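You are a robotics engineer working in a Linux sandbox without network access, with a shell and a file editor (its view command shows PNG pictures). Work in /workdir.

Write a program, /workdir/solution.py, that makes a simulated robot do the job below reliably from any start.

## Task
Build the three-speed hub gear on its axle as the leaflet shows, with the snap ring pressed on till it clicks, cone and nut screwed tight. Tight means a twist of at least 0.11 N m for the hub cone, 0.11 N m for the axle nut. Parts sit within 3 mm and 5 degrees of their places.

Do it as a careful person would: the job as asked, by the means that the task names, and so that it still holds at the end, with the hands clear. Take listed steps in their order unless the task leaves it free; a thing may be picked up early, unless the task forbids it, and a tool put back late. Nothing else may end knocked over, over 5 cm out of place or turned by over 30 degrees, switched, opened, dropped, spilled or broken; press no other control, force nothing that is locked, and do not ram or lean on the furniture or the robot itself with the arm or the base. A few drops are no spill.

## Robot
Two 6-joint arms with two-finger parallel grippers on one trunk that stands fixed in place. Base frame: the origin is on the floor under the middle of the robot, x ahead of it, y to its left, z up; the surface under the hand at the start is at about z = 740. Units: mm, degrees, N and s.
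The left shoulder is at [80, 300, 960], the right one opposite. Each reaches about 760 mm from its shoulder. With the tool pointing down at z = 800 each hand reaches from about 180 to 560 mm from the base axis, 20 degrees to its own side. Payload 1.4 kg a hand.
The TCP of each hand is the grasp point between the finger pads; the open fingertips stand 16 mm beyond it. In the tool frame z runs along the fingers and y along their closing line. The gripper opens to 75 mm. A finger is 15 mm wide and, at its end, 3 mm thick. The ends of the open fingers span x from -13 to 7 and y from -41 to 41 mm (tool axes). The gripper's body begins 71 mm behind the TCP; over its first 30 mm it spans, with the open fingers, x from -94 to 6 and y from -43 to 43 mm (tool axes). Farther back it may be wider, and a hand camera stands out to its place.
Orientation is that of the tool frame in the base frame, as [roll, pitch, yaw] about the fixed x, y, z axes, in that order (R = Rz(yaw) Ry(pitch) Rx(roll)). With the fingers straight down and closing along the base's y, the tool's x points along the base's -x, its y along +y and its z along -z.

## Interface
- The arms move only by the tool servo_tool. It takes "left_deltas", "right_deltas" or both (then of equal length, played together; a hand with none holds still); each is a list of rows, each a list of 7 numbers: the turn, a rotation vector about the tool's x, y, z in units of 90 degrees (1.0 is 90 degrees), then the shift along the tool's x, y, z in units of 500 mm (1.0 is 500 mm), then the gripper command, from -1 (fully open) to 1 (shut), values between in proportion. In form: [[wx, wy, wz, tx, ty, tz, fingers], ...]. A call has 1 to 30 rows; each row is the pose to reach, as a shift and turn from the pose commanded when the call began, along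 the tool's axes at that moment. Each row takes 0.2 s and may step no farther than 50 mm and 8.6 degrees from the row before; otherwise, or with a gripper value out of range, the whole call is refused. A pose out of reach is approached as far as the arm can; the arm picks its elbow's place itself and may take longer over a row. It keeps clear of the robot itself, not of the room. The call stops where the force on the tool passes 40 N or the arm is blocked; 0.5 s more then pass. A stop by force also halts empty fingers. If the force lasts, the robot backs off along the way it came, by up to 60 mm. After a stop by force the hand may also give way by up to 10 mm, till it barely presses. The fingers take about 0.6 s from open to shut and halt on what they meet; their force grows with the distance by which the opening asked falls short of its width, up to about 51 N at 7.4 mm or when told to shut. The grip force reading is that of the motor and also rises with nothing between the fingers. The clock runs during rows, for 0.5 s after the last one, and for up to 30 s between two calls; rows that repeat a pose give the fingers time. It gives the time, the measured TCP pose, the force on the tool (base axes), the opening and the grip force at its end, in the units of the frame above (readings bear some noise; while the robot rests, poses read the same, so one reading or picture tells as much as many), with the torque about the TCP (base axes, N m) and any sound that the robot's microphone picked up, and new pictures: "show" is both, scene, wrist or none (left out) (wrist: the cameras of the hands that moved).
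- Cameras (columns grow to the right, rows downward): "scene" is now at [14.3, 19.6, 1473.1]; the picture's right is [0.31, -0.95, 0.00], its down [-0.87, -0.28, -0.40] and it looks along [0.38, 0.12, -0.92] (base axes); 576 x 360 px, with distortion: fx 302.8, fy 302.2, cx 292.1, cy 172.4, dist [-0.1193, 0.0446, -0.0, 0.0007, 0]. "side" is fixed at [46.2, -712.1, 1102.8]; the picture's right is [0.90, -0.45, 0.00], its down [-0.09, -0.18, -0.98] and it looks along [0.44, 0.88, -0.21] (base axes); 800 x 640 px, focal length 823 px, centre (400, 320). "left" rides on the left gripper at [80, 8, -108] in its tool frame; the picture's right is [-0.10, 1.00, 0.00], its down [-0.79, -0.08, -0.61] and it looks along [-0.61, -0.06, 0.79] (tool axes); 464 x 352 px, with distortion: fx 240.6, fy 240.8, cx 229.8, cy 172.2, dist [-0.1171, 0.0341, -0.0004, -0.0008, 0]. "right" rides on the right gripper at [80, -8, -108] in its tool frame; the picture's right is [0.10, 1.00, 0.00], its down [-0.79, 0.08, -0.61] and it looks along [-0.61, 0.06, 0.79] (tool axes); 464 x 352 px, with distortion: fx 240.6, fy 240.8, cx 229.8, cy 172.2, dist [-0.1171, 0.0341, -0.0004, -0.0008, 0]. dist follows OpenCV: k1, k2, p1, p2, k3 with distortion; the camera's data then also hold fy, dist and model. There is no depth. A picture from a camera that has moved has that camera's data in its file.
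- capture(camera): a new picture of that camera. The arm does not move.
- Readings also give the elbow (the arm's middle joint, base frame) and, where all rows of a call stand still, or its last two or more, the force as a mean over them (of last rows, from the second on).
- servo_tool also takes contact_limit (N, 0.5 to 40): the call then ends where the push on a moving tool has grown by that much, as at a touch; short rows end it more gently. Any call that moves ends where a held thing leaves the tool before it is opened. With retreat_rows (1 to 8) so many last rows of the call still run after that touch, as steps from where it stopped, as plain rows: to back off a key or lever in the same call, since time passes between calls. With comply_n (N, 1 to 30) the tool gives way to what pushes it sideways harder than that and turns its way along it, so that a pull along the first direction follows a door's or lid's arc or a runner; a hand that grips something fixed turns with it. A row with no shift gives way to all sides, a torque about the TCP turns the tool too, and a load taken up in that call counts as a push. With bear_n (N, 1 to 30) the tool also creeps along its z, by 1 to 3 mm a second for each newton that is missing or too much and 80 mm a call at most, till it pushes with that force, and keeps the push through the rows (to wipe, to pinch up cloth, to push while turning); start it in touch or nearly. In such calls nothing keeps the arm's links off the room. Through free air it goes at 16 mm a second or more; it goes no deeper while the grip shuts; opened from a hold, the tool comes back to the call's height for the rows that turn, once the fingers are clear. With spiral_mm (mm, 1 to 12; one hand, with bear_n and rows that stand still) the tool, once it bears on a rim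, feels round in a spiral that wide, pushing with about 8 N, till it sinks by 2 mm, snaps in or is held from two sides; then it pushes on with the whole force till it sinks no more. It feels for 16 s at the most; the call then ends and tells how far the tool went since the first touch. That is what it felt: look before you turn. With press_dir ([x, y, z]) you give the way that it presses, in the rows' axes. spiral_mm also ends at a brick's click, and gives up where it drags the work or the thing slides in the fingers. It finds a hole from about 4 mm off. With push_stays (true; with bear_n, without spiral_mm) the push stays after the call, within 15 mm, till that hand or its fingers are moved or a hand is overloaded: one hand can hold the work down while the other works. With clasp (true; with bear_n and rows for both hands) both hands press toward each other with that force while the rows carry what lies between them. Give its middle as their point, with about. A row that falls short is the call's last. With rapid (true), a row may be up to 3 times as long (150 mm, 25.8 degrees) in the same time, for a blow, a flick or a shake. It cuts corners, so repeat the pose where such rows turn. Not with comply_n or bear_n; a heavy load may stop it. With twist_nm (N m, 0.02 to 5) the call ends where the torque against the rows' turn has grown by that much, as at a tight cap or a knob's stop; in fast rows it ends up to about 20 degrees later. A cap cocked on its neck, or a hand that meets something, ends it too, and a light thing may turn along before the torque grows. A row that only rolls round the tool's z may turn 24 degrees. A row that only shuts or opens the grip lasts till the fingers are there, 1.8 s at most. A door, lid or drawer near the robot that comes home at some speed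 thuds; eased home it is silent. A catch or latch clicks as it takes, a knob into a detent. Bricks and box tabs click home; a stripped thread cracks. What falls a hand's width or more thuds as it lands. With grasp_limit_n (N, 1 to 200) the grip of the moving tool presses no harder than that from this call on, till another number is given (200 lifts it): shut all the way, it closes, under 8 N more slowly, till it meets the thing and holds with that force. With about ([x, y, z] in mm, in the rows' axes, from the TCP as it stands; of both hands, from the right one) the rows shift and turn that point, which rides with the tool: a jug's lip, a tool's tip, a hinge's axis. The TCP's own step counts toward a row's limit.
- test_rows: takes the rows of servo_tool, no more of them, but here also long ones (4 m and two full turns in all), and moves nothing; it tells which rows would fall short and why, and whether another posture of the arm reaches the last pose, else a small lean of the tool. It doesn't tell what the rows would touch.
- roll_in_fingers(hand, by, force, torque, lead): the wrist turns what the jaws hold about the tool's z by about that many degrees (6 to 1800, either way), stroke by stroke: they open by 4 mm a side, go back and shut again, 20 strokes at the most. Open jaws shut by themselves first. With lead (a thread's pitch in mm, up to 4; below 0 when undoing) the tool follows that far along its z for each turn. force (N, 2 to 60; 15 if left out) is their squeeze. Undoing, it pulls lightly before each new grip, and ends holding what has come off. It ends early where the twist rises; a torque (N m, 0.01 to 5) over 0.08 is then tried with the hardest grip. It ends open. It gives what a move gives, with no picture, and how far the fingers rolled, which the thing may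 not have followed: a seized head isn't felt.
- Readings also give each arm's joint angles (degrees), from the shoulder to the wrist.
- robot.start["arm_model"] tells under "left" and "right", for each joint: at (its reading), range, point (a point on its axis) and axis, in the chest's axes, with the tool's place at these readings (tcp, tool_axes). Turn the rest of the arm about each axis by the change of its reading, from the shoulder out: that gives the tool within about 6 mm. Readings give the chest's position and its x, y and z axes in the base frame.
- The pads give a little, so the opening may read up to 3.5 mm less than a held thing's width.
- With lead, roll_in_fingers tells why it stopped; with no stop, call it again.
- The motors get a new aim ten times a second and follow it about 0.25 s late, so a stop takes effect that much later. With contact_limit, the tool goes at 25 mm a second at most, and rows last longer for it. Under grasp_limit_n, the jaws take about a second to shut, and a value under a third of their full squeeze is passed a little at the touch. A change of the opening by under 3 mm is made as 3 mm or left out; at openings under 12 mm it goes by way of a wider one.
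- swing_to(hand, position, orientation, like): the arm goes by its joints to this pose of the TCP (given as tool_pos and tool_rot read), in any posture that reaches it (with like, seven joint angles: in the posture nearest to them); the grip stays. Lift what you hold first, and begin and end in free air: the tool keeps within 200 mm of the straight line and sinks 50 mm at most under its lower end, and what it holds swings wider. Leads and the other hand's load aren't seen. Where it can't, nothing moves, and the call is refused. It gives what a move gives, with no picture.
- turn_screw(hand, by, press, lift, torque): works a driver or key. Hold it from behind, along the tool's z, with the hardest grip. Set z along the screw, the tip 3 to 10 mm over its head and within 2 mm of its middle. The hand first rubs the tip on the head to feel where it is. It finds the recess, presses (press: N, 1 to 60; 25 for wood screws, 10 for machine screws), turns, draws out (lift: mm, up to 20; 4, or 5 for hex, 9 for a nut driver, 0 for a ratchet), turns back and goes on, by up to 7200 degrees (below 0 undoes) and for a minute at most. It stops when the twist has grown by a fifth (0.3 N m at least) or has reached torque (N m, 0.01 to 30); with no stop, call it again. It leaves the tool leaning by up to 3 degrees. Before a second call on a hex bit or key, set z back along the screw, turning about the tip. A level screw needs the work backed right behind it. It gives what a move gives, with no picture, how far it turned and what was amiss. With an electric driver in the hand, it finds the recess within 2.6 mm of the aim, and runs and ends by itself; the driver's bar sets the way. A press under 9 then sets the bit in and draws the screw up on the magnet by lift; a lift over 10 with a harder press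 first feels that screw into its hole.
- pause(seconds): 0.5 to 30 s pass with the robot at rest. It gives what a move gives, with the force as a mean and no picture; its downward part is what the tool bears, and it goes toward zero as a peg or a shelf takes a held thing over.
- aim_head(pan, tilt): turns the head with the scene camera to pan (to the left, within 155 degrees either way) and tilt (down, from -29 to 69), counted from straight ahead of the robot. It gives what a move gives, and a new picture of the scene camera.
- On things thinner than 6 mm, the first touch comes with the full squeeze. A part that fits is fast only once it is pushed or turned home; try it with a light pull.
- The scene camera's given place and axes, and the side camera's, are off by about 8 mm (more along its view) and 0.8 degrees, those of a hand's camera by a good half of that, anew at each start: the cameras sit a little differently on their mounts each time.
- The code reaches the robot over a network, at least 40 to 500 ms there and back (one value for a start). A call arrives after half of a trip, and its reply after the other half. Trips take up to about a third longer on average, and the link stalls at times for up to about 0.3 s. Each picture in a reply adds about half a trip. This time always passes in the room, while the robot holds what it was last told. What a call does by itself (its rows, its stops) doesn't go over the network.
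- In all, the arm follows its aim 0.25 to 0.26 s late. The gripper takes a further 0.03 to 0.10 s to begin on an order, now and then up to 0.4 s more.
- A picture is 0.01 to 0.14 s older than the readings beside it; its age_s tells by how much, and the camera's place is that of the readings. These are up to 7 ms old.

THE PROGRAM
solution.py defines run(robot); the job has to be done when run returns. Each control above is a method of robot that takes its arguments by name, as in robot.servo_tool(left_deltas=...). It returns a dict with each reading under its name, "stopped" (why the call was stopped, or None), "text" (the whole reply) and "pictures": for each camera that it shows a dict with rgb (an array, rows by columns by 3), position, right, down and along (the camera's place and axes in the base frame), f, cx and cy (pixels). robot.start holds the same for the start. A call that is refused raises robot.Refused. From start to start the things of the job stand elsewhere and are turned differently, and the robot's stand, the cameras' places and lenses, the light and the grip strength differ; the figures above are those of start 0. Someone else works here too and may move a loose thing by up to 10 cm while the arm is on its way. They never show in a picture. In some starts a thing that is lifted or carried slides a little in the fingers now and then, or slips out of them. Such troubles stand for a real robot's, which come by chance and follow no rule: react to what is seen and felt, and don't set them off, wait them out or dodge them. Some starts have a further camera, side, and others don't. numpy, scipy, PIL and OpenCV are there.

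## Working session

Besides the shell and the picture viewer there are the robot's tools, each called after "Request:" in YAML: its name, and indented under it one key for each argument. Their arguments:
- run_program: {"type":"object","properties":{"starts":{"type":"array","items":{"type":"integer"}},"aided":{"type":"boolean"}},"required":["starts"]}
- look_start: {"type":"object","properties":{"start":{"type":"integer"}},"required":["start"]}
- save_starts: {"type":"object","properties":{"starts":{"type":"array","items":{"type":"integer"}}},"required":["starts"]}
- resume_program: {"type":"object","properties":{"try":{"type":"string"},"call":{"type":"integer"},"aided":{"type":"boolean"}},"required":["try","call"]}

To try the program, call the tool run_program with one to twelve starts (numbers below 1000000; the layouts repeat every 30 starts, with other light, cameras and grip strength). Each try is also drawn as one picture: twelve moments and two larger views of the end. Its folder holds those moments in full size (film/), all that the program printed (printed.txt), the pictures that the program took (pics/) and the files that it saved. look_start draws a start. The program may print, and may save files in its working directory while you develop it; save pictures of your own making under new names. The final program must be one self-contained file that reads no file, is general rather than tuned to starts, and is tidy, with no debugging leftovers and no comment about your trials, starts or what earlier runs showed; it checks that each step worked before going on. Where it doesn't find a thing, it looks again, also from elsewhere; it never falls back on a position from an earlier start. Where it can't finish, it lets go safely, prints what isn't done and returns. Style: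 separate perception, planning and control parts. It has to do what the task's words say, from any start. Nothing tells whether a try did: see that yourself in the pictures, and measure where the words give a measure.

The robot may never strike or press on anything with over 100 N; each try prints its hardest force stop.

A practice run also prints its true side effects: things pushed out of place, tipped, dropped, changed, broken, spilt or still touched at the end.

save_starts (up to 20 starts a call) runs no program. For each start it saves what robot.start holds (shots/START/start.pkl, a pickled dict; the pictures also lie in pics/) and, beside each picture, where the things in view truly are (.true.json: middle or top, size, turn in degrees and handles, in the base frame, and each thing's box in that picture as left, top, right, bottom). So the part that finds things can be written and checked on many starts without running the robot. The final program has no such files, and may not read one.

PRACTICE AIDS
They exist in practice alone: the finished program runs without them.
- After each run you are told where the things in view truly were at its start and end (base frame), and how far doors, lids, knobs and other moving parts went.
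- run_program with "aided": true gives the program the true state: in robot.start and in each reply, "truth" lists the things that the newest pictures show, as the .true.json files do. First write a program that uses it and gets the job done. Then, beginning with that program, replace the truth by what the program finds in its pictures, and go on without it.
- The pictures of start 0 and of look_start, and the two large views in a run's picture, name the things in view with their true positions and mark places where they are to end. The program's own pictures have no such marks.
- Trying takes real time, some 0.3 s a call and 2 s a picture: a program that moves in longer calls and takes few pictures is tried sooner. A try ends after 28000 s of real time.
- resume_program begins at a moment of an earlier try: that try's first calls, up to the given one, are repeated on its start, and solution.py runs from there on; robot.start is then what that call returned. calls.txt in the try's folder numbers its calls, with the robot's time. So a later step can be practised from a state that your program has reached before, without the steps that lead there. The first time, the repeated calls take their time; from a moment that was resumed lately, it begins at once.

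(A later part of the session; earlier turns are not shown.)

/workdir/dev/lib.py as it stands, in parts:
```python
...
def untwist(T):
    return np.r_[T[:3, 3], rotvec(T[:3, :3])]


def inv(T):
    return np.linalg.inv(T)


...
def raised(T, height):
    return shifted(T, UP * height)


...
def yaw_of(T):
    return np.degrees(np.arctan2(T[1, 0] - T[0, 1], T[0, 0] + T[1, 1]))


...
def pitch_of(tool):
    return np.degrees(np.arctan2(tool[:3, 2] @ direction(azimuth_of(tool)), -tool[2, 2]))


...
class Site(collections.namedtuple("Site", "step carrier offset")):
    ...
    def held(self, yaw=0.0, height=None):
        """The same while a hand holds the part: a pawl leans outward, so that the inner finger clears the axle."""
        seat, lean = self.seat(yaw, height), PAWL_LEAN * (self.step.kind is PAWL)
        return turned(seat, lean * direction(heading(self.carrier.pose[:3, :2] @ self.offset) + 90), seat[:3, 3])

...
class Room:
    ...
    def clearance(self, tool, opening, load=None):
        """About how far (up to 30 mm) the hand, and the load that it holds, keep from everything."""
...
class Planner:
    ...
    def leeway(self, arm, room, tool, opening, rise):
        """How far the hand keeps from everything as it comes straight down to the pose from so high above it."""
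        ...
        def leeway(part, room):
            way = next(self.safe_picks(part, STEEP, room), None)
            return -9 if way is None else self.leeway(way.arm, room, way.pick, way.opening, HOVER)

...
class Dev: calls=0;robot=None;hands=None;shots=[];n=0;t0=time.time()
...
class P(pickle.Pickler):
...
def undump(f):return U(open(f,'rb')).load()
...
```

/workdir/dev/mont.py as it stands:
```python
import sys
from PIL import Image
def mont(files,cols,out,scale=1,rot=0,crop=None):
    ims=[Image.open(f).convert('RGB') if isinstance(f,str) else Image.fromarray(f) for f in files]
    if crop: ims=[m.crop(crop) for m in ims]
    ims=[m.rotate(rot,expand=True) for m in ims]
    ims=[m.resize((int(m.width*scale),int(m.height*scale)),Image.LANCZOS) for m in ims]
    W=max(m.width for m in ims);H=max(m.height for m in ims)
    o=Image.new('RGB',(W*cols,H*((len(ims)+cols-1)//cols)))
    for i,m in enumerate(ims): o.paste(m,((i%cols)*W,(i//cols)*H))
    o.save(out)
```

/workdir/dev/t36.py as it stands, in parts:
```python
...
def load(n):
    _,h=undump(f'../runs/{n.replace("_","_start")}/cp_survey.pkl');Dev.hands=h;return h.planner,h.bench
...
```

```bash
cd /workdir; cat src/49_gauging.py; cat src/36_leaflet.py; grep -n "def by_marks" -A32 src/40_vision.py; cat /tmp/a.txt /tmp/b.txt | cut -c1-150
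```

```text
# ---------------------------------------------------------------------------
# Perception: gauging parts at the axle with both hands' cameras
# ---------------------------------------------------------------------------

def in_fingers(hold, kind):
    """Covariance of a held part's pose: it may slide and swing between the pads, but hardly across them."""
    narrow = kind.radius < 8
    return spread((0.7, 0.2 if narrow else 0.6, 0.7), (0.5, 2, 0.5) if narrow else 2, hold, apply(inv(hold), FINGERTIP[0]))


def joined(bodies, origin, spacing=1.5):
    """One shape, in the frame origin, of upright bodies."""
    return functools.reduce(lambda shape, body: shape.join(body[0], inv(origin) @ body[1]), bodies, Shape(spacing))


def likeliest(shape, poses, views, others, penalties=0.0):
    """The one of the poses at which the shape's edges best suit the views."""
    full = 0.4 * len(shape.edges(np.array([200, 0, 0]))[0])
    merit = [sum(merits(view, shape, pose, np.zeros((1, 2)), others, full)[0] for view in views) for pose in poses]
    return poses[np.argmax(np.subtract(merit, penalties))]


class Gauge:
    """What a view by the working hand and one by the watching hand show of the stack on the axle."""

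    def __init__(self, bench, views, focus, free=()):
        """The free parts of the stack are measured anew; the hands' errors are taken about the focus."""
        self.bench, self.views, self.hand, self.free, self.load = bench, views, views[0].own, free, None
        self.errors = {hand.body: Freedom(frame(focus), spread(2, 0.35)) for hand in (views[0].own, views[0].other)}
        self.fingers = Rider(*views[1].blockers[1], self.errors[self.hand.body], screens=False)
        axle, *stack = bench.built
        self.groups = collections.defaultdict(list)
        for part in stack:
            rest = next((one for one in stack if not {one, *one.carriers} & set(free)), None)
            self.groups[next((one for one in (part, *part.carriers) if one in free), rest)].append(part)
        play = Freedom(axle.pose, spread((0.4, 0.4, 0.01), 0.01))
        self.riders = {axle: Rider(joined([axle.body], axle.pose), axle.pose)}
        for part, members in self.groups.items():
            freedoms = self.riders[part.carrier].freedoms if part.carrier in free else (play,)
            if part in free:
                freedoms += (Freedom(part.pose, spread(0.25, (1.2, 1.2, 1)) if part.carrier in free else spread(0.5, (0.7, 0.7, 4))),)
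            self.riders[part] = Rider(joined([one.body for one in members], part.pose, 1.0 if part in free else 1.5), part.pose, *freedoms)

    @property
    def tool(self):
        return self.errors[self.hand.body].motion @ self.hand.body.tool(self.hand.posture)

    def others(self, *parts):
        return [(rider.shape, rider.pose) for part, rider in self.riders.items() if part not in parts]

    def register(self, load=None, hold=None):
        """Finds the hands' errors from the stack and the working fingers alone."""
        cover = [] if load is None else [Rider(Shape().solid(np.concatenate(load.kind.shape.hulls)), self.tool @ hold)]
        stack = joined([part.body for part in self.bench.built], self.bench.fixture, 2)
        for view in self.views:
            shift = match(view.update(), stack, self.bench.fixture, 7, [(one.shape, one.pose) for one in cover], 1, 0.001)[0]
            error = self.errors[view.own.body]
            error.x[:3] = -view.pose[:3, :2] @ shift * norm(self.bench.axle + 80 * UP - view.pose[:3, 3]) / view.focal[0]
        cover = [Rider(one.shape, self.tool @ hold) for one in cover]
        adjust(self.views, self.errors, [*self.riders.values(), self.fingers, *cover], (3, 3, 2, 2))

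    def find_held(self, kind, hold, known):
        """Seeks a part that may have slid or swung between the pads, which is less likely once its hold is known."""
        (own, watcher), at, others = self.views, self.tool @ hold, self.others()
        pinch, closing = apply(self.tool, FINGERTIP.mean(0)), self.tool[:3, 1]
        sight_line = unit(apply(at, UP * kind.height / 2) - own.pose[:3, 3])
        across, slides = np.cross(sight_line, closing), np.arange(-10, 11) * 0.6
        poses, penalties = [], []
        wide = kind.radius > 20
        for swing in np.outer((-1, 1), (3, 6, 10, 14, 18, 23, 28, 34, 41, 50) if wide else (7, 15, 25, 38, 55, 75)).ravel().tolist() + [0]:
            pose = turned(at, closing * swing, pinch)
            shifts = own.project(pinch + np.outer(slides, across)) - own.project(pinch)
            slide = slides[np.argmax(merits(own, kind.shape, pose, shifts, others) - (slides / 16) ** 2)]
            for depth in slides[::1 if abs(swing) < 8 else 2 if abs(swing) < 20 else 3]:
                poses.append(shifted(pose, slide * across + depth * sight_line))
                moved = slide ** 2 + depth ** 2
                penalties.append(moved / 16 ** 2 + known * min(0.15, moved / 30) + (0.04 if wide else 0.11) * min(30, abs(swing)) ** 0.3)
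        gains = (watcher.novelty - 0.5) * ~silhouette(watcher, watcher.blockers[1:])
        gains *= (norm(pinch - watcher.pose[:3, 3]) / watcher.focal[0]) ** 2 / (kind.radius * kind.height + 30)
        covers = [gains[silhouette(watcher, [(kind.shape, pose)])].sum() for pose in poses]
        finalists = [likeliest(kind.shape, poses[first:], self.views, others, np.subtract(penalties, covers)[first:]) for first in (-len(slides), 0)]
        if finalists[0] is not finalists[1]:
            scores = [fit(kind.shape, pose, spread(0.7, 2), self.views, others, (2, 2)).score for pose in finalists]
            return inv(self.tool) @ finalists[int(scores[1] > scores[0] - 0.1)]
        return inv(self.tool) @ finalists[0]

    def add_held(self, part, hold):
        error = self.errors[self.hand.body]
        start = inv(error.motion) @ self.tool @ hold
        self.groups[part] = [part]
        self.riders[part] = Rider(part.kind.shape, start, error, Freedom(start, in_fingers(hold, part.kind)))

    def find_turn(self, carrier, span):
        """Finds how far a free part has spun on the axle, by what it carries or else by its marks."""
        pose, riders = self.riders[carrier].pose, self.bench.riders(carrier)
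        others = self.others(carrier, *riders)
        if len(riders) * carrier.kind.period >= 180:
            turns = np.arange(-span, span + 1, 2.5)
            found = likeliest(joined([part.body for part in riders], carrier.pose, 1.0), [pose @ upright((0, 0, 0), turn) for turn in turns],
                              self.views, [*others, (carrier.kind.shape, pose)], 0.001 * np.abs(turns))
        else:
            found = by_marks(carrier.kind, pose, self.views, others, span)
        freedom = self.riders[carrier].freedoms[-1]
        for rider in self.riders.values():
            if freedom in rider.freedoms:
                rider.start = turned(rider.start, UP * wrap(yaw_of(found) - yaw_of(pose)), freedom.pose[:3, 3])

    def measure(self, load, hold, known):
        """Fits everything to the views; where they agree, the parts take their measured poses."""
        self.load = load
        self.register(load, hold)
        if load is not None:
            self.add_held(load, self.find_held(load.kind, hold, known))
        if self.free and self.free[0].kind.marks:
            self.find_turn(self.free[0], 10 if known else 50)
        adjust(self.views, self.errors, [*self.riders.values(), self.fingers], (3, 2, 2))
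        newest = load or self.free[-1]
        good = all(rider.score > (0.35 if part is newest else 0.22) or rider.samples < 15 for part, rider in self.riders.items())
        if good:
            self.accept()
        return good

    def accept(self):
        for part, members in self.groups.items():
            pose = self.riders[part].pose
            if part.kind.marks and part in (*self.free, self.load) and not self.bench.riders(part):
                pose = by_marks(part.kind, pose, self.views, self.others(part), 8)
            motion = pose @ inv(part.pose)
            for one in members:
                one.pose = motion @ one.pose


class Approach:
    """Follows a part at rest through the views of a hand that closes in on it; the hand may be off by some millimetres."""

    def __init__(self, bench, part, view):
        self.bench, self.part, self.level = bench, part, part.pose[2, 3]
        self.views, self.trays, self.credit = [], [], 0.0
        self.may_lean, self.fallen = bench.may_lean(part), part.kind in bench.falls
        self.add(view)

    def add(self, view):
        """Takes in a view. Over the tray, the earlier views are moved so that they see the tray where this one does."""
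        for earlier in self.views:
            earlier.slack = 0.8
        view.attention = np.float32(view.clear)
        if self.part.home is not None:
            shape, guess = self.bench.tray_shape(1.5), (self.trays or [self.bench.tray])[-1]
            tray = max((sight(view, shape, guess, doubt) for doubt in (3, 8)[:1 if self.trays else 2]), key=lambda found: found.score).pose
            for earlier in self.views:
                earlier.pose, earlier.slack = tray @ inv(guess) @ earlier.pose, 0.8
            self.trays.append(tray)
        view.slack = 0.05
        self.views.append(view)

    def backdrops(self):
        bench = self.bench
        known = [one.body for one in bench.on_tray + bench.loose + bench.built[1:] if one is not self.part]
        return [Backdrop(view, bench.fixture, bench.tray, known) for view in self.views]

    def guesses(self):
        """Poses to start from, how far off they may be, and the bodies that may hide the part."""
        part, kind, others = self.part, self.part.kind, self.bench.bodies([self.part])[self.may_lean:]
        if self.trays:
            rest = [(one.kind.shape, self.trays[-1] @ one.home) for one in self.bench.on_tray if one is not part]
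            return [self.trays[-1] @ part.home], (1, 1, 0.7), [(TRAY, self.trays[-1]), *rest]
        if len(self.views) > 2:
            return [part.pose], (2, 2, 1.5), others
        turns = np.arange(0, 180, 12) if part.lying else telling_turns(kind, 12)
        if self.may_lean:
            poses = [pose for turn in turns for pose in leanings(upright(part.pose[:3, 3], yaw_of(part.pose) + turn))]
            levels = [*self.bench.levels_under(part), self.level]
            return [start for level in np.arange(min(levels), max(levels) + 4, 4)
                    for start in self.seek([raised(pose, level - self.level) for pose in poses], 12, others)], (10, 10, 5), others
        return self.seek([turned(part.pose, UP * turn, part.middle) for turn in turns], 10, others), (10, 10, 1.5), others

    def seek(self, poses, doubt, others):
        """The likeliest of some poses, and the same end for end where that tells."""
        kind = self.part.kind
        places, merit = zip(*seek_resting(kind, poses, self.backdrops, doubt, others))
        pose = np.average(places, 0, np.maximum(merit, 0.01) ** 4)
        return [pose] + [turned(pose, UP * 180, apply(pose, UP * kind.height / 2))] * (Part(kind, pose).lying and kind not in REVERSIBLE)

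    def nearby(self, others):
        """Poses to start from for a part that may have toppled or been nudged."""
        kind, bench = self.part.kind, self.bench
        spots = [self.part.middle + (x, y, 0) for x, y in itertools.product(range(-20, 21, 10), repeat=2)]
        spots = [(*spot[:2], support(spot, bench.fixture, bench.tray)) for spot in spots if bench.vacant(spot, self.part)]
        groups = zip(*(rests(kind, spot, self.fallen) for spot in spots))
        return [start for group in groups for start in self.seek(sum(group, []), 7, others)]

    def keyed(self, pose, others):
        """The pose turned as the part's marks or lugs show."""
        kind = self.part.kind
        if kind is SPROCKET and not self.trays:
            lugs = yaw_of(by_marks(kind, pose, self.views[:2], others, marks=LUGS))
            return min((pose @ upright((0, 0, 0), teeth * kind.period) for teeth in range(13)), key=lambda one: abs(wrap(yaw_of(one) - lugs, 120)))
        return by_marks(kind, pose, self.views[:2], others) if kind.marks else pose

    def best_fit(self, starts, doubt, others, level=None):
        """The best of the fits from some poses, which are held to the level if that is given."""
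        tilt, fits = 8 if self.may_lean else 0.4, []
        for start in starts:
            expected = start if level is None else raised(start, level - start[2, 3])
            fits.append(fit(self.part.kind.shape, expected, spread(doubt, (tilt, tilt, 8), start), self.views, others, start=start))
        return max(fits, key=lambda found: found.score)

    def locate(self, view):
        """Fits the part to the views so far; tells whether its edges, with some credit for its colour, show it there."""
        self.add(view)
        (starts, doubt, others), on_level = self.guesses(), not (self.trays or self.may_lean)
        found = self.best_fit(starts, doubt, others, self.level if on_level else None)
        unsure = self.fallen and self.part.kind not in UNSTEADY
        if (found.score < 0.6 or unsure) and on_level and len(self.views) == 2 and (starts := self.nearby(others)):
            other = self.best_fit(starts, (4, 4, 0.5), others)
            note("nearby", found.score, other.score, other.samples, tilt_of(other.pose))
            if other.score > max(0.5, found.score + (0.02 if unsure else 0.1)):
                found, self.level = other, other.pose[2, 3]
        if len(self.views) == 2 and not self.trays:
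            self.credit = 0.15 * np.clip(np.mean([one.covers(self.part.kind, found.pose, np.zeros((1, 2))) for one in self.backdrops]), 0, 1)
        note("locate", self.part, self.views, found.score, found.pose, round(self.credit, 2))
        if found.score + self.credit < 0.4:
            return False
        self.part.pose = self.keyed(found.pose, others)
        return True
# ---------------------------------------------------------------------------
# The leaflet
# ---------------------------------------------------------------------------

AXLE_TOP, PAWL_LEAN = 146.7, 7.5


class Step(collections.namedtuple("Step", "kind carrier height entries offsets period drop", defaults=([(0, 0)], 0, 0))):
    """A part, the part that locates it, its foot's height when it is let go, the heights at which it enters a fit,
    its places on the locating part, the turns by which it fits there (0 if any), and how much deeper it ends."""

    @property
    def eccentric(self):
        return self.kind in (PIN, PINION, PAWL)

    @property
    def home(self):
        return self.height - self.drop


LEAFLET = [Step(CAGE, AXLE, 41.4, (AXLE_TOP, 69.6)),
           Step(PIN, CAGE, 49.6, (59.4,), PIN_HOLES),
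           Step(PINION, PIN, 59.4, (77.6,)),
           Step(PLATE, CAGE, 69.4, (AXLE_TOP, 77.6), period=120),
           Step(CLUTCH, AXLE, 74.4, (AXLE_TOP,)),
           Step(GEAR_RING, CAGE, 47.4, (77.6, 69.4)),
           Step(SPRING, AXLE, 93.4, (AXLE_TOP,)),
           Step(PAWL, GEAR_RING, 83.6, (87.4,), PAWL_SLOTS, 180, 2.2),
           Step(BALL_RING, GEAR_RING, 82, (95.4,)),
           Step(DRIVER, BALL_RING, 91.8, (AXLE_TOP, 102)),
           Step(SPROCKET, DRIVER, 105.8, (117.8,), period=120),
           Step(SNAP_RING, DRIVER, 112.3, (119.5,), drop=1.3),
           Step(RACE, DRIVER, 121.5, (AXLE_TOP,), drop=5),
           Step(CONE, AXLE, 126.5, (AXLE_TOP,), drop=4),
           Step(NUT, AXLE, 142.3, (AXLE_TOP,), drop=6)]


class Site(collections.namedtuple("Site", "step carrier offset")):
    """One place of a step."""

    def seat(self, yaw=0.0, height=None):
        """The part's pose there, turned as near to yaw as it fits, or the same at another height."""
        if self.step.period:
            yaw += wrap(yaw_of(self.carrier.pose) - yaw, self.step.period)
        top = apply(self.carrier.pose, (*self.offset, self.carrier.kind.height))
        return upright((*top[:2], TABLE + (self.step.height if height is None else height)), yaw)

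    def held(self, yaw=0.0, height=None):
        """The same while a hand holds the part: a pawl leans outward, so that the inner finger clears the axle."""
        seat, lean = self.seat(yaw, height), PAWL_LEAN * (self.step.kind is PAWL)
        return turned(seat, lean * direction(heading(self.carrier.pose[:3, :2] @ self.offset) + 90), seat[:3, 3])

    @property
    def movable(self):
        """The parts that locate the place and may have shifted on the axle, outermost first."""
        return [part for part in (self.carrier, *self.carrier.carriers) if part.kind is not AXLE][::-1]


253:def by_marks(kind, pose, views, others=(), span=180, marks=None):
254-    """The pose turned about its axis, by span at most, so that its marks lie on places darker than both their sides."""
255-    rings, width, phase, period = marks or kind.marks
256-    bearings, outward = wrap(np.arange(360)), np.c_[ngon(1, 360, phase), np.zeros(360)]
257-    windows = [np.abs(bearings) < width / 2] + [np.abs(bearings - side * (width / 2 + 4.5)) < 3.6 for side in (1, -1)]
258-    contrast, weight = np.zeros(360), np.zeros(360)
259-    for view, (radius, height) in itertools.product(views, rings):
260-        eye, points = apply(inv(pose), view.pose[:3, 3]), apply(pose, radius * outward + height * UP)
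261-        facing = unit(eye - height * UP)[2] > 0.22 if height > kind.height - 1.5 else outward @ direction(heading(eye)) > 0.35
262-        pixels = view.project(points)
263-        seen = facing & view.inside(pixels) & view.sees(points + 0.5 * UP, others)
264-        light = np.log(sample(view.image, pixels[None])[0].sum(1) + 30)
265-        shares = np.array([circular(seen, window) for window in windows])
266-        inside, *sides = np.array([circular(light * seen, window) for window in windows]) / (shares + 1e-6)
267-        trust = (shares.min(0) > 0.75) / norm(eye)
268-        contrast += trust * (np.minimum(*sides) - inside)
269-        weight += trust
270-    merit = contrast.reshape(-1, period).sum(0) / (weight.reshape(-1, period).sum(0) + 1e-3 * len(rings))
271-    turns = wrap(np.arange(period), period)
272-    best = np.argmax(np.where(np.abs(turns) <= span, merit - 0.002 * np.abs(turns) * (span < 180), -9))
273-    if merit[best] < 0.04:
274-        return pose
275-    offsets = wrap(turns - turns[best], period)
276-    top = np.maximum(merit - 0.7 * merit[best], 0) * (np.abs(offsets) < 8)
277-    return pose @ upright((0, 0, 0), turns[best] + offsets @ top / top.sum())
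278-
279-
280-def circular(values, window):
281-    """The mean of values round a circle under a window, for each turn of the window."""
282-    return np.fft.irfft(np.fft.rfft(values) * np.fft.rfft(window / window.sum()))
283-
284-
285-def slid(view, pose, shift, point=(0, 0, 0)):
068_180 0 [459.  75.] d:pawl(30) d:pawl(-34) 44
070_211 1 [443.  78.]  19
070_212 2 [417. -65.] d:pawl(-10) 22
064_123 3 [416. -87.] d:pawl(45) 21
070_214 4 [422.  41.] d:cage(20) 22
070_215 5 [506. -14.] d:pawl(42,-0) d:pawl(30) 23
070_216 6 [510.  38.] e:cone(30,-0,0/5) e:nut(20,1) 38
064_127 7 [507. 143.] d:spring(30) d:spring(-34) d:pawl(10) 38
068_188 8 [ 461. -337.] d:pinion(48,5) d:pawl(-36) d:pawl(-30,3) 14
064_129 9 [506.  41.] d:pawl(48,0) d:nut(45) 15
068_190 10 [459.  74.] d:spring(45) d:pawl(30) 27
061_131 11 [468.  76.]  23
066_12 12 [399. 125.] d:pinion(0) d:pawl(38) d:nut(20) 41
070_223 13 [405. -23.]  20
067_44 14 [457. 143.]  16
070_225 15 [510.  77.] d:nut(45) 18
070_226 16 [443. -28.] d:pawl(20) 20
066_17 17 [452.  91.]  17
066_18 18 [407.  66.]  18
067_49 19 [453. -65.] e:pinion(48,3) 40
070_230 20 [460. 131.]  18
057_51 21 [461. 195.] e:pinion(48,3) e:clutch(-10,1) 41
068_202 22 [405.  89.] d:pawl(42) d:cone(38) 48
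067_53 23 [519. -15.]  13
067_24 24 [453.  77.] d:nut(20) 18
068_205 25 [459.  85.]  14
068_206 26 [ 451. -117.] e:cone(42) e:pawl(0,0) d:pawl(20) d:pawl(-34) 31
070_237 27 [397.  68.] d:pinion(-36,2) d:nut(48) 37
068_208 28 [408.  24.] e:spring(45,1) d:pawl(-36) 37
066_29 29 [518. -76.]  18
```

```bash
cd /workdir/dev; cat t38.py | head -30; cat t40.py; grep -n "marks" ../src/34_parts.py; grep -n "gauge pin\|ENTER pin\|hold \|SETBACK" ../runs/070_start212/log.txt | head -60 | cut -c1-220
```

```text
from dv import *
def who(P,b,part,arm,t,op):
    best=[]
    for nm,bodies,pts in [(p.kind.name.split()[-1],[p.body],[]) for p in b.on_tray+b.loose+b.built if p is not part and norm((p.middle-part.middle)[:2])<300]+[('tray',[(TRAY,b.tray)],[]),('clutter',[],[b.clutter]),('ped',[(PEDESTAL,np.eye(4))],[])]:
        r=Room(bodies,pts);c=[(r.clearance(raised(t,z),op)-.04*z,z) for z in (0,8,18,30,45)]
        best+=[(round(min(c)[0]),nm,min(c)[1]),(round(r.wrist_clearance(arm,arm.body.joints(t))),nm+'/wrist',0)]
    return sorted(best)[:2]
d,name,xy=sys.argv[1:4];xy=np.array(eval(xy))
_,h=undump(f'../runs/{d}.pkl');Dev.hands=h;P=h.planner;b=h.bench
part=min(b.loose,key=lambda p:norm(p.middle[:2]-xy));print(part.kind.name,part.middle,b.axle)
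room=P.room([part]);op=wide_for(part.kind)-6;out=[]
for arm in h.arms:
  for pitch in (-30,-20,-10,0,10,20,30,38,42,45,48,50,52):
    for az in np.arange(0,360,4):
        t=grasp(part,az,pitch)
        if P.reaches(arm,t,2):
            l=min([room.wrist_clearance(arm,arm.body.joints(t))]+[room.clearance(raised(t,z),op)-.04*z for z in (0,8,18,30,45)])
            out.append((l,arm,pitch,az,t))
out.sort(key=lambda x:-x[0]);print(len(out))
for l,arm,pitch,az,t in out[:int(name)]:print(round(l,1),arm.side,pitch,wrap(az),round(P.askew(arm,t)),P.reaches(arm,t),[z for z in (15,30,45) if P.reaches(arm,raised(t,z))],arm.body.joints(t).round(),who(P,b,part,arm,t,op))
from dv import *
import lib,inspect
src=inspect.getsource(by_marks).replace('def by_marks','def bm').replace('    turns = wrap(np.arange(period), period)','    return merit,weight.reshape(-1,period).sum(0)\n    turns=0')
exec(src,lib.__dict__)
import glob,re
for d in sys.argv[1:]:
    L=open(f'../runs/{d}/log.txt').read().splitlines()
    ns=[int(re.match(r'\[(\d+)',l)[1]) for l,m in zip(L,L[1:]) if ' gauge sprocket 0' in l and ' hold ' in m]
    for n in ns:
        g,a=undump(f'../runs/{d}/g{n:03d}.pkl');g.register(*a[:2]);car=g.free[0];pose=g.riders[car].pose
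        m,w=lib.bm(car.kind,pose,g.views,g.others(car))
        pk=[(int(wrap(i,120)),round(m[i],2),round(w[i]*1e3)) for i in range(120) if m[i]>0.02 and m[i]==max(m[(i+k)%120] for k in range(-6,7))]
        print(d,n,round(yaw_of(pose)),sorted(pk,key=lambda x:-x[1])[:4])
66:    def __init__(self, name, shape, period, colour, marks=None):
67:        self.name, self.shape, self.period, self.colour, self.marks = name, shape, period, colour, marks
24:   c165 hold [12.7 -0.1 24.5] [11.8  0.  24.5]
49:[12 c227] gauge pinion pin 0.64 [ -3.1 -15.9 157.3] tilt [ 0.8 -0.2] yaw 40.0 | [0.68 0.85 0.64] 0.97 [16.5  0.2 31.9] [ 0.4 -0.4 41.3 22.8]
50:   c227 hold [16.5  0.2 31.9] [17.7  0.  31.3]
52:[13 c233] gauge pinion pin 0.8 [ -3.7 -18.2  62.2] tilt [0.7 1.2] yaw 40.0 | [0.66 0.77 0.8 ] 0.83 [16.1  0.2 32. ] [ 0.5 -0.3 41.2 22.4]
56:   c237 ENTER pinion pin 59.4 [ 0.3 -0.2 -1.5] [-2.5, -2.6, 8.6]
57:[14 c240] gauge pinion pin 0.73 [ -1.6 -15.6  55.2] tilt [ 0.2 -0.2] yaw 40.2 | [0.67 0.74 0.73] 0.87 [16.9  0.3 32. ] [ 0.6 -0.1 41.3 23.2]
59:[15 c247] gauge pinion pin 0.69 [ -1.6 -15.7  49. ] tilt [-0.2 -0.2] yaw 39.3 | [0.66 0.78 0.69] 0.87  [ 0.6  0.1 41.  22.2]
72:[19 c291] gauge pinion pin 0.6 [-15.2  -5.1 156.7] tilt [0.3 0.3] yaw -7.8 | [0.75 0.73 0.6 ] 0.99 [17.8  0.  31.1] [ 0.3  0.3 41.1 80.9]
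73:   c291 hold [17.8  0.  31.1] [17.7  0.  31.3]
75:[20 c297] gauge pinion pin 0.82 [-16.4  -6.8  63.3] tilt [-0.1 -0.3] yaw -7.7 | [0.71 0.74 0.82] 0.86 [16.6  0.2 31. ] [ 0.4  0.5 41.5 80.7]
78:   c300 ENTER pinion pin 59.4 [-0.4  0.3 -3.3] [-0.3, -0.5, 2.3]
79:[21 c303] gauge pinion pin 0.76 [-15.1  -5.3  55.9] tilt [0.3 0.2] yaw -7.9 | [0.69 0.74 0.76] 0.86 [16.7  0.2 31. ] [ 0.4  0.5 41.5 80.6]
81:[22 c310] gauge pinion pin 0.77 [-14.6  -5.1  49.6] tilt [0.3 0.2] yaw -7.6 | [0.67 0.74 0.77] 0.94  [ 0.4  0.5 41.5 80.9]
97:[29 c351] gauge pinion pin 0.53 [  2.   22.4 159.5] tilt [ 0.1 -0.2] yaw -32.0 | [0.77 0.77 0.53] 0.95 [19.5  0.2 27.9] [ 0.3  0.6 41.2 81.3]
98:   c351 hold [19.5  0.2 27.9] [17.6  0.  31.4]
100:[30 c357] gauge pinion pin 0.78 [ 0.5 18.7 63.2] tilt [ 0.6 -0.6] yaw -31.9 | [0.71 0.73 0.78] 0.88 [18.9  0.1 27.5] [ 0.4  0.5 41.3 81.5]
107:   c364 ENTER pinion pin 59.4 [-0.3 -2.  -0.6] [-5.0, 7.3, 9.7]
108:[31 c368] gauge pinion pin 0.8 [ 1.2 17.4 62.6] tilt [0.4 0.3] yaw -32.1 | [0.72 0.74 0.8 ] 0.85 [18.7 -0.  27.7] [ 0.3  0.5 41.4 81.6]
115:   c375 ENTER pinion pin 59.4 [-1.2 -1.3 -0.8] [-0.8, 7.6, 11.9]
116:[32 c379] gauge pinion pin 0.77 [ 3.  17.7 64.1] tilt [0.2 0.7] yaw -32.1 | [0.71 0.72 0.77] 0.91 [18.8  0.  27.7] [ 0.4  0.5 41.3 82.1]
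121:   c384 ENTER pinion pin 59.4 [-1.2  0.9 -0.8] [-3.0, 6.3, 9.6]
122:[33 c388] gauge pinion pin 0.78 [ 2.3 18.2 61.8] tilt [-0.3 -1. ] yaw -31.7 | [0.71 0.73 0.78] 0.87 [19.   0.  27.8] [ 0.1  0.4 41.4 81.8]
129:   c395 ENTER pinion pin 59.4 [-0.4 -1.3 -0.9] [-2.4, 5.7, 8.1]
130:[34 c399] gauge pinion pin 0.81 [ 3.6 17.8 63.8] tilt [0.2 0.7] yaw -32.2 | [0.71 0.75 0.81] 0.92 [19.   0.  27.7] [ 0.3  0.5 41.4 82.3]
137:   c406 ENTER pinion pin 59.4 [-1.1  2.8 -0.9] [1.9, 6.9, 12.7]
138:[35 c410] gauge pinion pin 0.79 [-4.4 17.1 61.3] tilt [ 1.6 -0.1] yaw -32.8 | [0.69 0.73 0.79] 0.82 [18.8  0.  27.9] [ 0.5  0.6 41.4 81.7]
140:   c411 SETBACK the left hand is held up
143:[36 c423] gauge pinion pin 0.56 [  3.6  17.4 158.3] tilt [ 0.1 -1.1] yaw -31.9 | [0.76 0.76 0.56] 0.97 [19.5  0.1 28.1] [ 0.3  0.6 41.1 81.4]
144:   c423 hold [19.5  0.1 28.1] [17.5  0.  31.5]
146:[37 c429] gauge pinion pin 0.77 [ 1.7 17.7 64.4] tilt [ 0.  -0.6] yaw -31.7 | [0.73 0.73 0.77] 0.9 [18.8  0.  27.8] [ 0.2  0.4 41.4 82. ]
153:   c436 ENTER pinion pin 59.4 [-0.5 -0.6 -0.5] [-2.2, 2.8, 6.6]
154:[38 c440] gauge pinion pin 0.66 [ 2.1 17.4 63.2] tilt [-0.3  0.2] yaw -31.7 | [0.72 0.74 0.66] 0.83 [19.   0.1 27.6] [ 0.   0.4 41.4 81.8]
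156:   c442 ENTER pinion pin 59.4 [-0.9 -0.5 -1.1] [-2.9, 3.5, 8.6]
157:[39 c446] gauge pinion pin 0.74 [ 2.8 17.7 63.4] tilt [0.4 0.4] yaw -32.0 | [0.7  0.74 0.74] 0.93 [19.   0.1 27.5] [ 0.3  0.5 41.3 82. ]
159:   c448 ENTER pinion pin 59.4 [-1.5  0.7 -1.1] [-2.5, 5.4, 12.5]
160:[40 c452] gauge pinion pin 0.73 [ 3.2 18.4 59.7] tilt [ 0.1 -1. ] yaw -31.7 | [0.71 0.72 0.73] 0.93 [20.3 -0.  28.8] [ 0.3  0.5 41.4 82.1]
167:   c459 ENTER pinion pin 59.4 [-1.5 -0.5 -2. ] [-0.4, 3.2, 5.7]
168:[41 c462] gauge pinion pin 0.77 [ 2.5 17.9 59.4] tilt [-0.5 -1.3] yaw -31.4 | [0.7  0.74 0.77] 0.86 [19.6 -0.  27.9] [-0.1  0.3 41.5 81.9]
169:[42 c466] gauge pinion pin 0.76 [ 3.7 18.3 64.2] tilt [-0.  -1.8] yaw -31.2 | [0.71 0.73 0.76] 0.92 [19.8 -0.1 28.2] [ 0.4  0.5 41.3 82.2]
171:   c468 ENTER pinion pin 59.4 [-0.4 -0.1 -1.8] [-1.0, 3.8, 3.5]
172:[43 c471] gauge pinion pin 0.78 [ 2.4 17.1 58.5] tilt [-0.5 -0.5] yaw -30.9 | [0.7  0.75 0.78] 0.85 [19.7 -0.  28.1] [-0.   0.4 41.4 81.7]
173:[44 c475] gauge pinion pin 0.71 [ 2.  17.2 65. ] tilt [-0.4 -0.5] yaw -30.5 | [0.74 0.74 0.71] 0.88 [19.1 -0.  27.5] [ 0.2  0.4 41.3 81.6]
176:   c478 ENTER pinion pin 59.4 [ 0.2  0.3 -0.8] [-4.0, 5.6, 7.0]
177:[45 c482] gauge pinion pin 0.7 [ 3.5 17.6 61.1] tilt [ 0.6 -0.8] yaw -30.2 | [0.71 0.73 0.7 ] 0.9 [20.2 -0.  28.2] [ 0.4  0.5 41.3 82. ]
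184:   c489 ENTER pinion pin 59.4 [-0.8 -0.6 -2.7] [-0.3, 5.2, 5.5]
185:[46 c492] gauge pinion pin 0.69 [ 2.  16.9 58.4] tilt [-0.2 -0.4] yaw -30.1 | [0.71 0.74 0.69] 0.78 [19.6 -0.  27.5] [ 0.1  0.4 41.4 82.2]
186:[47 c496] gauge pinion pin 0.77 [ 2.9 16.3 66.8] tilt [-1.   0.5] yaw -30.1 | [0.67 0.74 0.77] 0.86 [19.4 -0.  28.3] [ 0.   0.4 41.4 81.8]
188:   c497 SETBACK the left hand is held up
202:[51 c539] gauge pinion pin 0.6 [  0.7  19.3 156.7] tilt [ 0.4 -1.4] yaw -31.9 | [0.76 0.76 0.6 ] 0.96 [18.6  0.1 30.6] [ 0.4  0.6 41.2 81.9]
203:   c539 hold [18.6  0.1 30.6] [17.6  0.  31.3]
205:[52 c545] gauge pinion pin 0.68 [ 0.6 18.1 63.6] tilt [ 0.3 -0.6] yaw -31.5 | [0.7  0.76 0.68] 0.82 [17.6  0.1 31.5] [ 0.2  0.4 41.4 82.2]
209:   c549 ENTER pinion pin 59.4 [-0.4 -0.1 -3.2] [-0.5, 0.8, 2.2]
210:[53 c552] gauge pinion pin 0.77 [ 2.4 16.7 56.1] tilt [0.3 0.1] yaw -31.6 | [0.71 0.74 0.77] 0.83 [18.1  0.2 30.9] [ 0.3  0.5 41.4 82.4]
212:[54 c559] gauge pinion pin 0.76 [ 2.8 16.5 49. ] tilt [1.  0.2] yaw -32.4 | [0.71 0.72 0.76] 0.87  [ 0.4  0.6 40.9 81.6]
223:   c591 hold [ 2.3 -0.3 22.1] [ 5.4  0.  18.6]
244:   c653 hold [ 2.1 -0.2 21.8] [ 5.4  0.  18.6]
268:   c722 hold [ 3.  -0.1 21.2] [ 5.4  0.  18.6]
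289:   c778 hold [ 9.3  0.  13. ] [ 4.5  0.  17.4]
310:   c833 hold [ 7.8 -0.1 24.5] [ 8.1  0.  24.4]
330:   c891 hold [17.1 -0.1 38.3] [16.7  0.  38. ]
```

```bash
cd /workdir/dev; cat > t41.py <<'E'
from dv import *
import glob
for f in sorted(glob.glob('../runs/070_start*/cp_over[234]_*.pkl')):
    ex,h=undump(f);Dev.hands=h;P=h.planner
    arm,site,hold=ex
    t=site.held(yaw_of(arm.load.pose)) @ inv(arm.hold)
    room=P.room()
    print(f[8:32],round(pitch_of(t)),untwist(arm.hold)[:3].round(1),[round(min(room.clearance(raised(t,z),op) for z in (0,4,8)),1) for op in (13,9,5)])
E
./py t41.py; grep -n "Marks\|marks\|LUGS" ../src/3*.py | head; ./py t40.py 070_start211 070_start212 070_start214 070_start215 070_start223 070_start226 070_start230
```

```text
../src/34_parts.py:57:Marks = collections.namedtuple("Marks", "rings width phase period")
../src/34_parts.py:58:Marks.__doc__ = "Holes, grooves or lugs: circles (radius and height) that run through them, and their width, bearing and spacing in degrees."
../src/34_parts.py:59:LUGS = Marks([(16.6, 4), (17.1, 4)], 10, 0, 120)
../src/34_parts.py:66:    def __init__(self, name, shape, period, colour, marks=None):
../src/34_parts.py:67:        self.name, self.shape, self.period, self.colour, self.marks = name, shape, period, colour, marks
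../src/34_parts.py:75:CAGE = Kind("planet cage", cage_shape(), 120, BRASS, Marks([(radius, 18) for radius in (15, 16, 17)], 18, 0, 120))
../src/34_parts.py:78:PLATE = Kind("cage plate", plate_shape(), 120, BRASS, Marks([(radius, 5) for radius in (15, 16, 17)], 18, 0, 120))
../src/34_parts.py:80:GEAR_RING = Kind("gear ring", gear_ring_shape(), 180, SILVER, Marks([(radius, 40) for radius in (16.7, 17.7, 18.7)], 42, 90, 180))
../src/34_parts.py:84:DRIVER = Kind("sprocket driver", driver_shape(), 120, SILVER, Marks([(17.3, height) for height in (15.5, 18, 20.5, 23, 25)], 14, 0, 120))
070_start211 114 45 [(2, np.float64(0.25), 53)]
070_start212 142 -77 [(2, np.float64(0.2), 18)]
070_start214 128 26 [(3, np.float64(0.19), 52)]
070_start215 126 57 [(-6, np.float64(0.1), 41)]
070_start223 125 17 [(1, np.float64(0.14), 51)]
070_start226 122 -53 [(-8, np.float64(0.18), 54)]
070_start230 117 -40 [(10, np.float64(0.04), 52)]
070_start230 140 -29 [(48, np.float64(0.1), 58)]
070_start230 148 20 [(4, np.float64(0.05), 60)]Traceback (most recent call last):
  File "/workdir/dev/t41.py", line 5, in <module>
    arm,site,hold=ex
    ^^^^^^^^^^^^^
TypeError: cannot unpack non-iterable int object
```

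```bash
cd /workdir/dev; grep -n "def checkpoint" -A12 devkit.py; grep -n "def begin" -A25 devkit.py; cat x4.py; grep -n "gauge.*driver\|hold\|ENTER spr\|SETBACK" ../runs/070_start230/log.txt | sed -n 14,70p | cut -c1-200
```

```text
34:def checkpoint(name,extra=None):
35-    Dev.hands.extra=extra;Dev.hands.n=Dev.n
36-    dump((Dev.calls,Dev.hands),f'cp_{name}.pkl');print('checkpoint',name,'call',Dev.calls,'t',round(time.time()-Dev.t0),file=LOGF,flush=True)
37-LOGF=sys.stdout
38-def note(tag,*a):
39-    if a and isinstance(a[0],Exception) and not isinstance(a[0],Setback):traceback.print_exception(a[0],file=LOGF,limit=-3)
40-    if a and isinstance(a[0],Part):
41-        part,views,score=a[:3];pose=a[3] if len(a)>3 and a[3] is not None else part.pose;b=Dev.hands.bench;Dev.n+=1
42-        dump((tag,part.kind,pose,views,[x for x in b.bodies([part])]),f'n{Dev.n:03d}.pkl')
43-        rel=untwist(pose)-np.r_[b.axle,0,0,0]
44-        print(f'[{Dev.n} c{Dev.calls}]',tag,part.kind.name,round(score,2),rel[:3].round(1),'tilt',(pose[:2,2]*57.3).round(1),'yaw',round(yaw_of(pose),1),*a[4:],file=LOGF,flush=True)
45-    else:print(f'   c{Dev.calls}',tag,*[round(x,1) if isinstance(x,float) else x.round(1) if isinstance(x,np.ndarray) else x for x in a],file=LOGF,flush=True)
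46-def _follow(s,path,*a,_f=Arm.follow,**k):
55:def begin(robot,resume=None):
56-    global LOGF
57-    LOGF=open('log.txt','w');Dev.robot=Counted(robot)
58-    if resume:
59-        Dev.calls,Dev.hands=undump(resume);Dev.n=getattr(Dev.hands,'n',0)
60-    else:Dev.hands=Hands(Dev.robot)
61-    return Dev.hands
62-def _old(s,d):
63-    s.__dict__.update(d)
64-    if len(s.errors)==24:s.errors=np.r_[s.errors,np.zeros(6)]
65-Body.__setstate__=_old
66-Arm.barred=[];Planner.tried=[];Planner.own_body=Room([(PEDESTAL,np.eye(4))])
67-Bench.falls={}
68-Bench.others=None;Part.moves=0
def run(robot):
    h=begin(robot,'/workdir/runs/068_start207/cp_built6.pkl');P=h.planner;b=h.bench
    for a in h.arms:h.retire(a)
    part=min([p for p in b.loose if p.kind is PINION],key=lambda p:p.middle[0])
    ped=P.own_body
    for arm in h.arms:
        for pitch,azs in ((-36,(-24,-12,0,12,24)),(-34,(0,12)),(-30,(0,)),(0,(-90,0,90)),(45,(168,-168,180))):
            for az in azs:
                out=[]
                for dx in (0,5,10,20,30,45):
                    t=shifted(grasp(part,az,pitch),(dx,0,0))
                    if not P.reaches(arm,t):out.append('-');continue
                    far=arm.body.joints(shifted(t,(0,0,0)))
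                    stops=[arm.body.joints(raised(t,z)) for z in (45,0)]
                    path=[stops[0]+(stops[1]-stops[0])*k/3 for k in range(4)]
                    try:txt=arm.robot.r.test_rows(**arm._rows(map(arm.chain.tool,path)))['text']
                    except arm.robot.Refused as e:txt='REF '+str(e)
                    ok="robot's body" not in txt
                    out.append((dx,round(min(ped.clearance(raised(t,z),30) for z in (0,20,45))),round(ped.wrist_clearance(arm,stops[1])),'ok' if txt.strip().startswith('every') else txt[:130].replace('\n','|') if dx==0 else 'X'))
                    if ok:break
                print(arm.side,pitch,az,out,file=LOGF,flush=True)
326:   c978 hold [ 8.4 -0.1 25. ] [ 8.   0.  24.5]
342:   c1012 SETBACK the sprocket driver is not where it was
358:[109 c1132] gauge sprocket driver 0.59 [ -6.9   2.  153.6] tilt [ 1.1 -0.7] yaw -40.0 | [0.74 0.76 0.77 0.59] 0.88 [19.7 -0.2 26.4] [ -0.8  -0.2  81.1 -24. ]
359:   c1132 hold [19.7 -0.2 26.4] [16.9  0.  29.3]
366:   c1138 ENTER sprocket driver 146.7 [-2.  -0.7 -4.1] [-0.2, 0.0, 0.8]
367:[110 c1141] gauge sprocket driver 0.59 [ -3.    0.5 142.1] tilt [-0.3 -0.3] yaw -40.1 | [0.73 0.78 0.81 0.59] 0.92 [19.7 -0.1 26.4] [ -0.9  -0.1  81.2 -24. ]
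368:[111 c1145] gauge sprocket driver 0.59 [ -0.4   0.  108.2] tilt [-1.  -0.6] yaw -39.8 | [0.73 0.79 0.83 0.59] 0.83 [19.5 -0.1 26.4] [ -0.9  -0.   81.4 -24. ]
370:   c1147 ENTER sprocket driver 102 [ 0.4  0.2 -2.2] [-0.4, -0.3, 0.6]
371:[112 c1150] gauge sprocket driver 0.61 [-0.7  0.3 99.9] tilt [-0.1 -0.7] yaw -39.8 | [0.75 0.75 0.76 0.61] 0.81 [19.7  0.2 26.4] [ -0.9  -0.1  81.4 -24. ]
373:[113 c1157] gauge sprocket driver 0.63 [ 0.2  0.2 91.2] tilt [-0.3 -0.2] yaw -39.8 | [0.71 0.78 0.63] 0.84 
384:   c1191 hold [ 4.7 -0.  13.9] [ 3.3  0.  15.5]
389:   c1199 ENTER sprocket 117.8 [ 0.1  0.1 -1. ] [2.3, -1.8, 3.3]
394:   c1208 ENTER sprocket 117.8 [ 0.1  0.4 -1.2] [1.5, -0.6, 2.8]
397:   c1215 ENTER sprocket 117.8 [-0.5 -0.4 -0.4] [2.2, -1.9, 2.5]
400:   c1222 ENTER sprocket 117.8 [ 0.3  0.4 -1.2] [1.7, -1.7, 3.0]
404:   c1232 ENTER sprocket 117.8 [ 1.1  0.9 -0.8] [1.8, -2.1, 3.6]
409:   c1241 ENTER sprocket 117.8 [-0.2 -0.1 -1.2] [2.5, -2.5, 2.7]
413:   c1251 ENTER sprocket 117.8 [ 0.3  0.3 -0.6] [3.2, -1.4, 2.6]
417:   c1259 ENTER sprocket 117.8 [-0.3  0.3 -1.1] [3.7, -1.3, 2.6]
420:   c1266 ENTER sprocket 117.8 [ 0.9  0.8 -1.3] [2.4, -2.3, 2.7]
424:   c1276 ENTER sprocket 117.8 [-0.1  0.4 -1.2] [-0.8, 0.3, 1.7]
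430:   c1288 ENTER sprocket 117.8 [ 0.7  0.6 -1. ] [2.5, -1.9, 2.9]
433:   c1295 ENTER sprocket 117.8 [ 0.1  0.4 -0.9] [1.5, -1.6, 3.6]
436:   c1302 ENTER sprocket 117.8 [ 0.7  0.6 -0.2] [1.3, -2.3, 3.7]
442:   c1312 ENTER sprocket 117.8 [-0.6  0.1 -1.3] [3.3, -2.0, 1.6]
448:   c1324 ENTER sprocket 117.8 [ 0.5  0.5 -0.9] [2.3, -1.9, 2.9]
451:   c1331 ENTER sprocket 117.8 [ 0.4  0.6 -1.8] [2.5, -1.7, 0.4]
453:   c1334 SETBACK the sprocket does not go in
457:   c1346 hold [ 4.5 -0.1 13.5] [ 3.4  0.  15.7]
461:   c1348 SETBACK the left arm stopped: out of reach
478:   c1383 SETBACK the left arm stopped: stopped in row 12 (left hand): the held thing left the tool; the commanded pose is now the measured one
495:   c1506 hold [ 5.  -0.  17.2] [ 3.   0.  15.6]
501:   c1515 ENTER sprocket 117.8 [ 1.1 -0.2 -2.6] [1.5, -0.6, 0.0]
507:   c1527 ENTER sprocket 117.8 [-1.4  0.6 -3.7] [-3.5, 1.6, -0.9]
521:   c1572 hold [ 3.4  0.1 18.8] [ 5.2  0.  18.2]
557:   c1647 hold [ 4.5  0.  16.4] [ 4.9  0.  18.4]
579:   c1699 hold [ 6.  -0.  19.7] [ 4.8  0.  21.3]
614:   c1826 hold [ 4.  -0.1 19.1] [ 4.6  0.  19.8]
```

```bash
cd /workdir/dev; sed -i 's/arm,site,hold=ex/arm,site,hold=h.extra/' t41.py; ./py t41.py
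```

```text
070_start211/cp_over2_24 44 [18.3  0.1 30.8] [np.float64(4.1), np.float64(3.7), np.float64(3.6)]
070_start211/cp_over3_30 44 [15.6  0.1 31.9] [np.float64(5.6), np.float64(5.6), np.float64(5.6)]
070_start211/cp_over4_37 44 [17.4  0.  30.3] [np.float64(4.4), np.float64(4.3), np.float64(4.3)]
070_start212/cp_over2_22 43 [16.5  0.2 31.9] [np.float64(5.4), np.float64(5.4), np.float64(5.4)]
070_start212/cp_over3_29 44 [17.8  0.  31.1] [np.float64(4.5), np.float64(4.2), np.float64(4.2)]
070_start212/cp_over4_35 43 [19.5  0.2 27.9] [np.float64(1.3), np.float64(0.8), np.float64(0.7)]
070_start212/cp_over4_42 44 [19.5  0.1 28.1] [np.float64(1.3), np.float64(1.1), np.float64(1.1)]
070_start212/cp_over4_53 44 [18.6  0.1 30.6] [np.float64(3.8), np.float64(3.8), np.float64(3.8)]
070_start214/cp_over2_30 44 [17.1 -0.  30.7] [np.float64(4.8), np.float64(4.5), np.float64(4.5)]
070_start214/cp_over3_36 44 [18.2 -0.1 32.8] [np.float64(5.6), np.float64(5.6), np.float64(5.6)]
070_start214/cp_over4_42 44 [16.7 -0.2 32.2] [np.float64(6.0), np.float64(6.0), np.float64(6.0)]
070_start215/cp_over2_34 43 [16.8 -0.1 30.3] [np.float64(3.6), np.float64(3.6), np.float64(3.6)]
070_start215/cp_over3_39 44 [18.1 -0.  30.2] [np.float64(2.6), np.float64(2.6), np.float64(2.6)]
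070_start215/cp_over4_46 44 [19.4  0.  30.7] [np.float64(4.1), np.float64(3.3), np.float64(3.3)]
070_start216/cp_over2_29 45 [18.8 -0.1 31. ] [np.float64(4.9), np.float64(3.8), np.float64(3.8)]
070_start216/cp_over3_36 44 [18.8 -0.3 32.4] [np.float64(4.7), np.float64(4.7), np.float64(4.7)]
070_start216/cp_over4_43 44 [16.3 -0.2 31.4] [np.float64(5.3), np.float64(5.3), np.float64(5.3)]
070_start223/cp_over2_22 44 [17.3 -0.1 31.2] [np.float64(4.7), np.float64(4.7), np.float64(4.7)]
070_start223/cp_over3_28 43 [17.  -0.2 31.5] [np.float64(5.1), np.float64(4.9), np.float64(4.9)]
070_start223/cp_over4_35 43 [18.9 -0.  31.6] [np.float64(4.4), np.float64(3.8), np.float64(3.8)]
070_start225/cp_over2_25 45 [18.4 -0.2 29.1] [np.float64(3.9), np.float64(3.4), np.float64(3.0)]
070_start225/cp_over3_31 45 [20.5  0.1 29.4] [np.float64(3.7), np.float64(2.6), np.float64(1.8)]
070_start225/cp_over4_38 45 [20.   0.1 31.2] [np.float64(4.6), np.float64(3.4), np.float64(3.4)]
070_start226/cp_over2_24 44 [16.6 -0.1 32. ] [np.float64(5.8), np.float64(5.8), np.float64(5.8)]
070_start226/cp_over3_29 44 [17.2  0.  30.9] [np.float64(4.9), np.float64(4.8), np.float64(4.8)]
070_start226/cp_over4_39 44 [18.6  0.1 30.6] [np.float64(4.6), np.float64(3.8), np.float64(3.8)]
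070_start230/cp_over2_24 43 [15.6 -0.1 31.4] [np.float64(5.0), np.float64(4.9), np.float64(4.9)]
070_start230/cp_over3_31 44 [17.3  0.1 30.2] [np.float64(4.4), np.float64(3.8), np.float64(3.7)]
070_start230/cp_over4_38 42 [16.5  0.  30.5] [np.float64(4.0), np.float64(3.5), np.float64(3.5)]
070_start237/cp_over2_21 44 [16.8  0.1 30.5] [np.float64(4.4), np.float64(4.4), np.float64(4.4)]
070_start237/cp_over3_27 43 [15.8  0.  31.7] [np.float64(5.8), np.float64(5.8), np.float64(5.8)]
070_start237/cp_over4_34 44 [16.   0.2 29.9] [np.float64(3.7), np.float64(3.6), np.float64(3.6)]
```

```bash
cd /workdir/dev; cat > t41.py <<'E'
from dv import *
import glob
out=[]
for f in sorted(glob.glob('../runs/070_start*/cp_over[234]_*.pkl')):
    ex,h=undump(f);Dev.hands=h;P=h.planner
    arm,site,hold=h.extra
    t=site.held(yaw_of(arm.load.pose)) @ inv(arm.hold)
    room=P.room();step=site.step
    out.append(round(float(P.leeway(arm,room,t,13,max(step.entries)-step.height+35)),1))
print(out)
E
./py t41.py; ls ../runs | tail -30 | tr '\n' ' '; grep -l "way pinion pin" ../runs/06*/log.txt | wc -l;  grep -h "way pinion pin" ../runs/0[67]*/log.txt | awk '{print $6}' | sort | uniq -c
```

```text
[2.2, 4.3, 3.3, 3.7, 3.0, -0.6, -0.6, 2.0, 2.9, 3.8, 4.2, 2.2, 0.8, 2.3, 2.7, 3.0, 4.3, 2.7, 3.6, 2.6, 2.3, 2.1, 2.9, 4.2, 3.4, 2.8, 4.0, 2.6, 2.2, 2.8, 5.0, 3.2]
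067_start17 067_start176 067_start178 067_start18 067_start24 067_start29 067_start44 067_start49 067_start53 068_start180 068_start188 068_start190 068_start195 068_start200 068_start202 068_start205 068_start206 068_start207 068_start208 069_start207 070_start211 070_start212 070_start214 070_start215 070_start216 070_start223 070_start225 070_start226 070_start230 070_start237 34
    134 44.0
```

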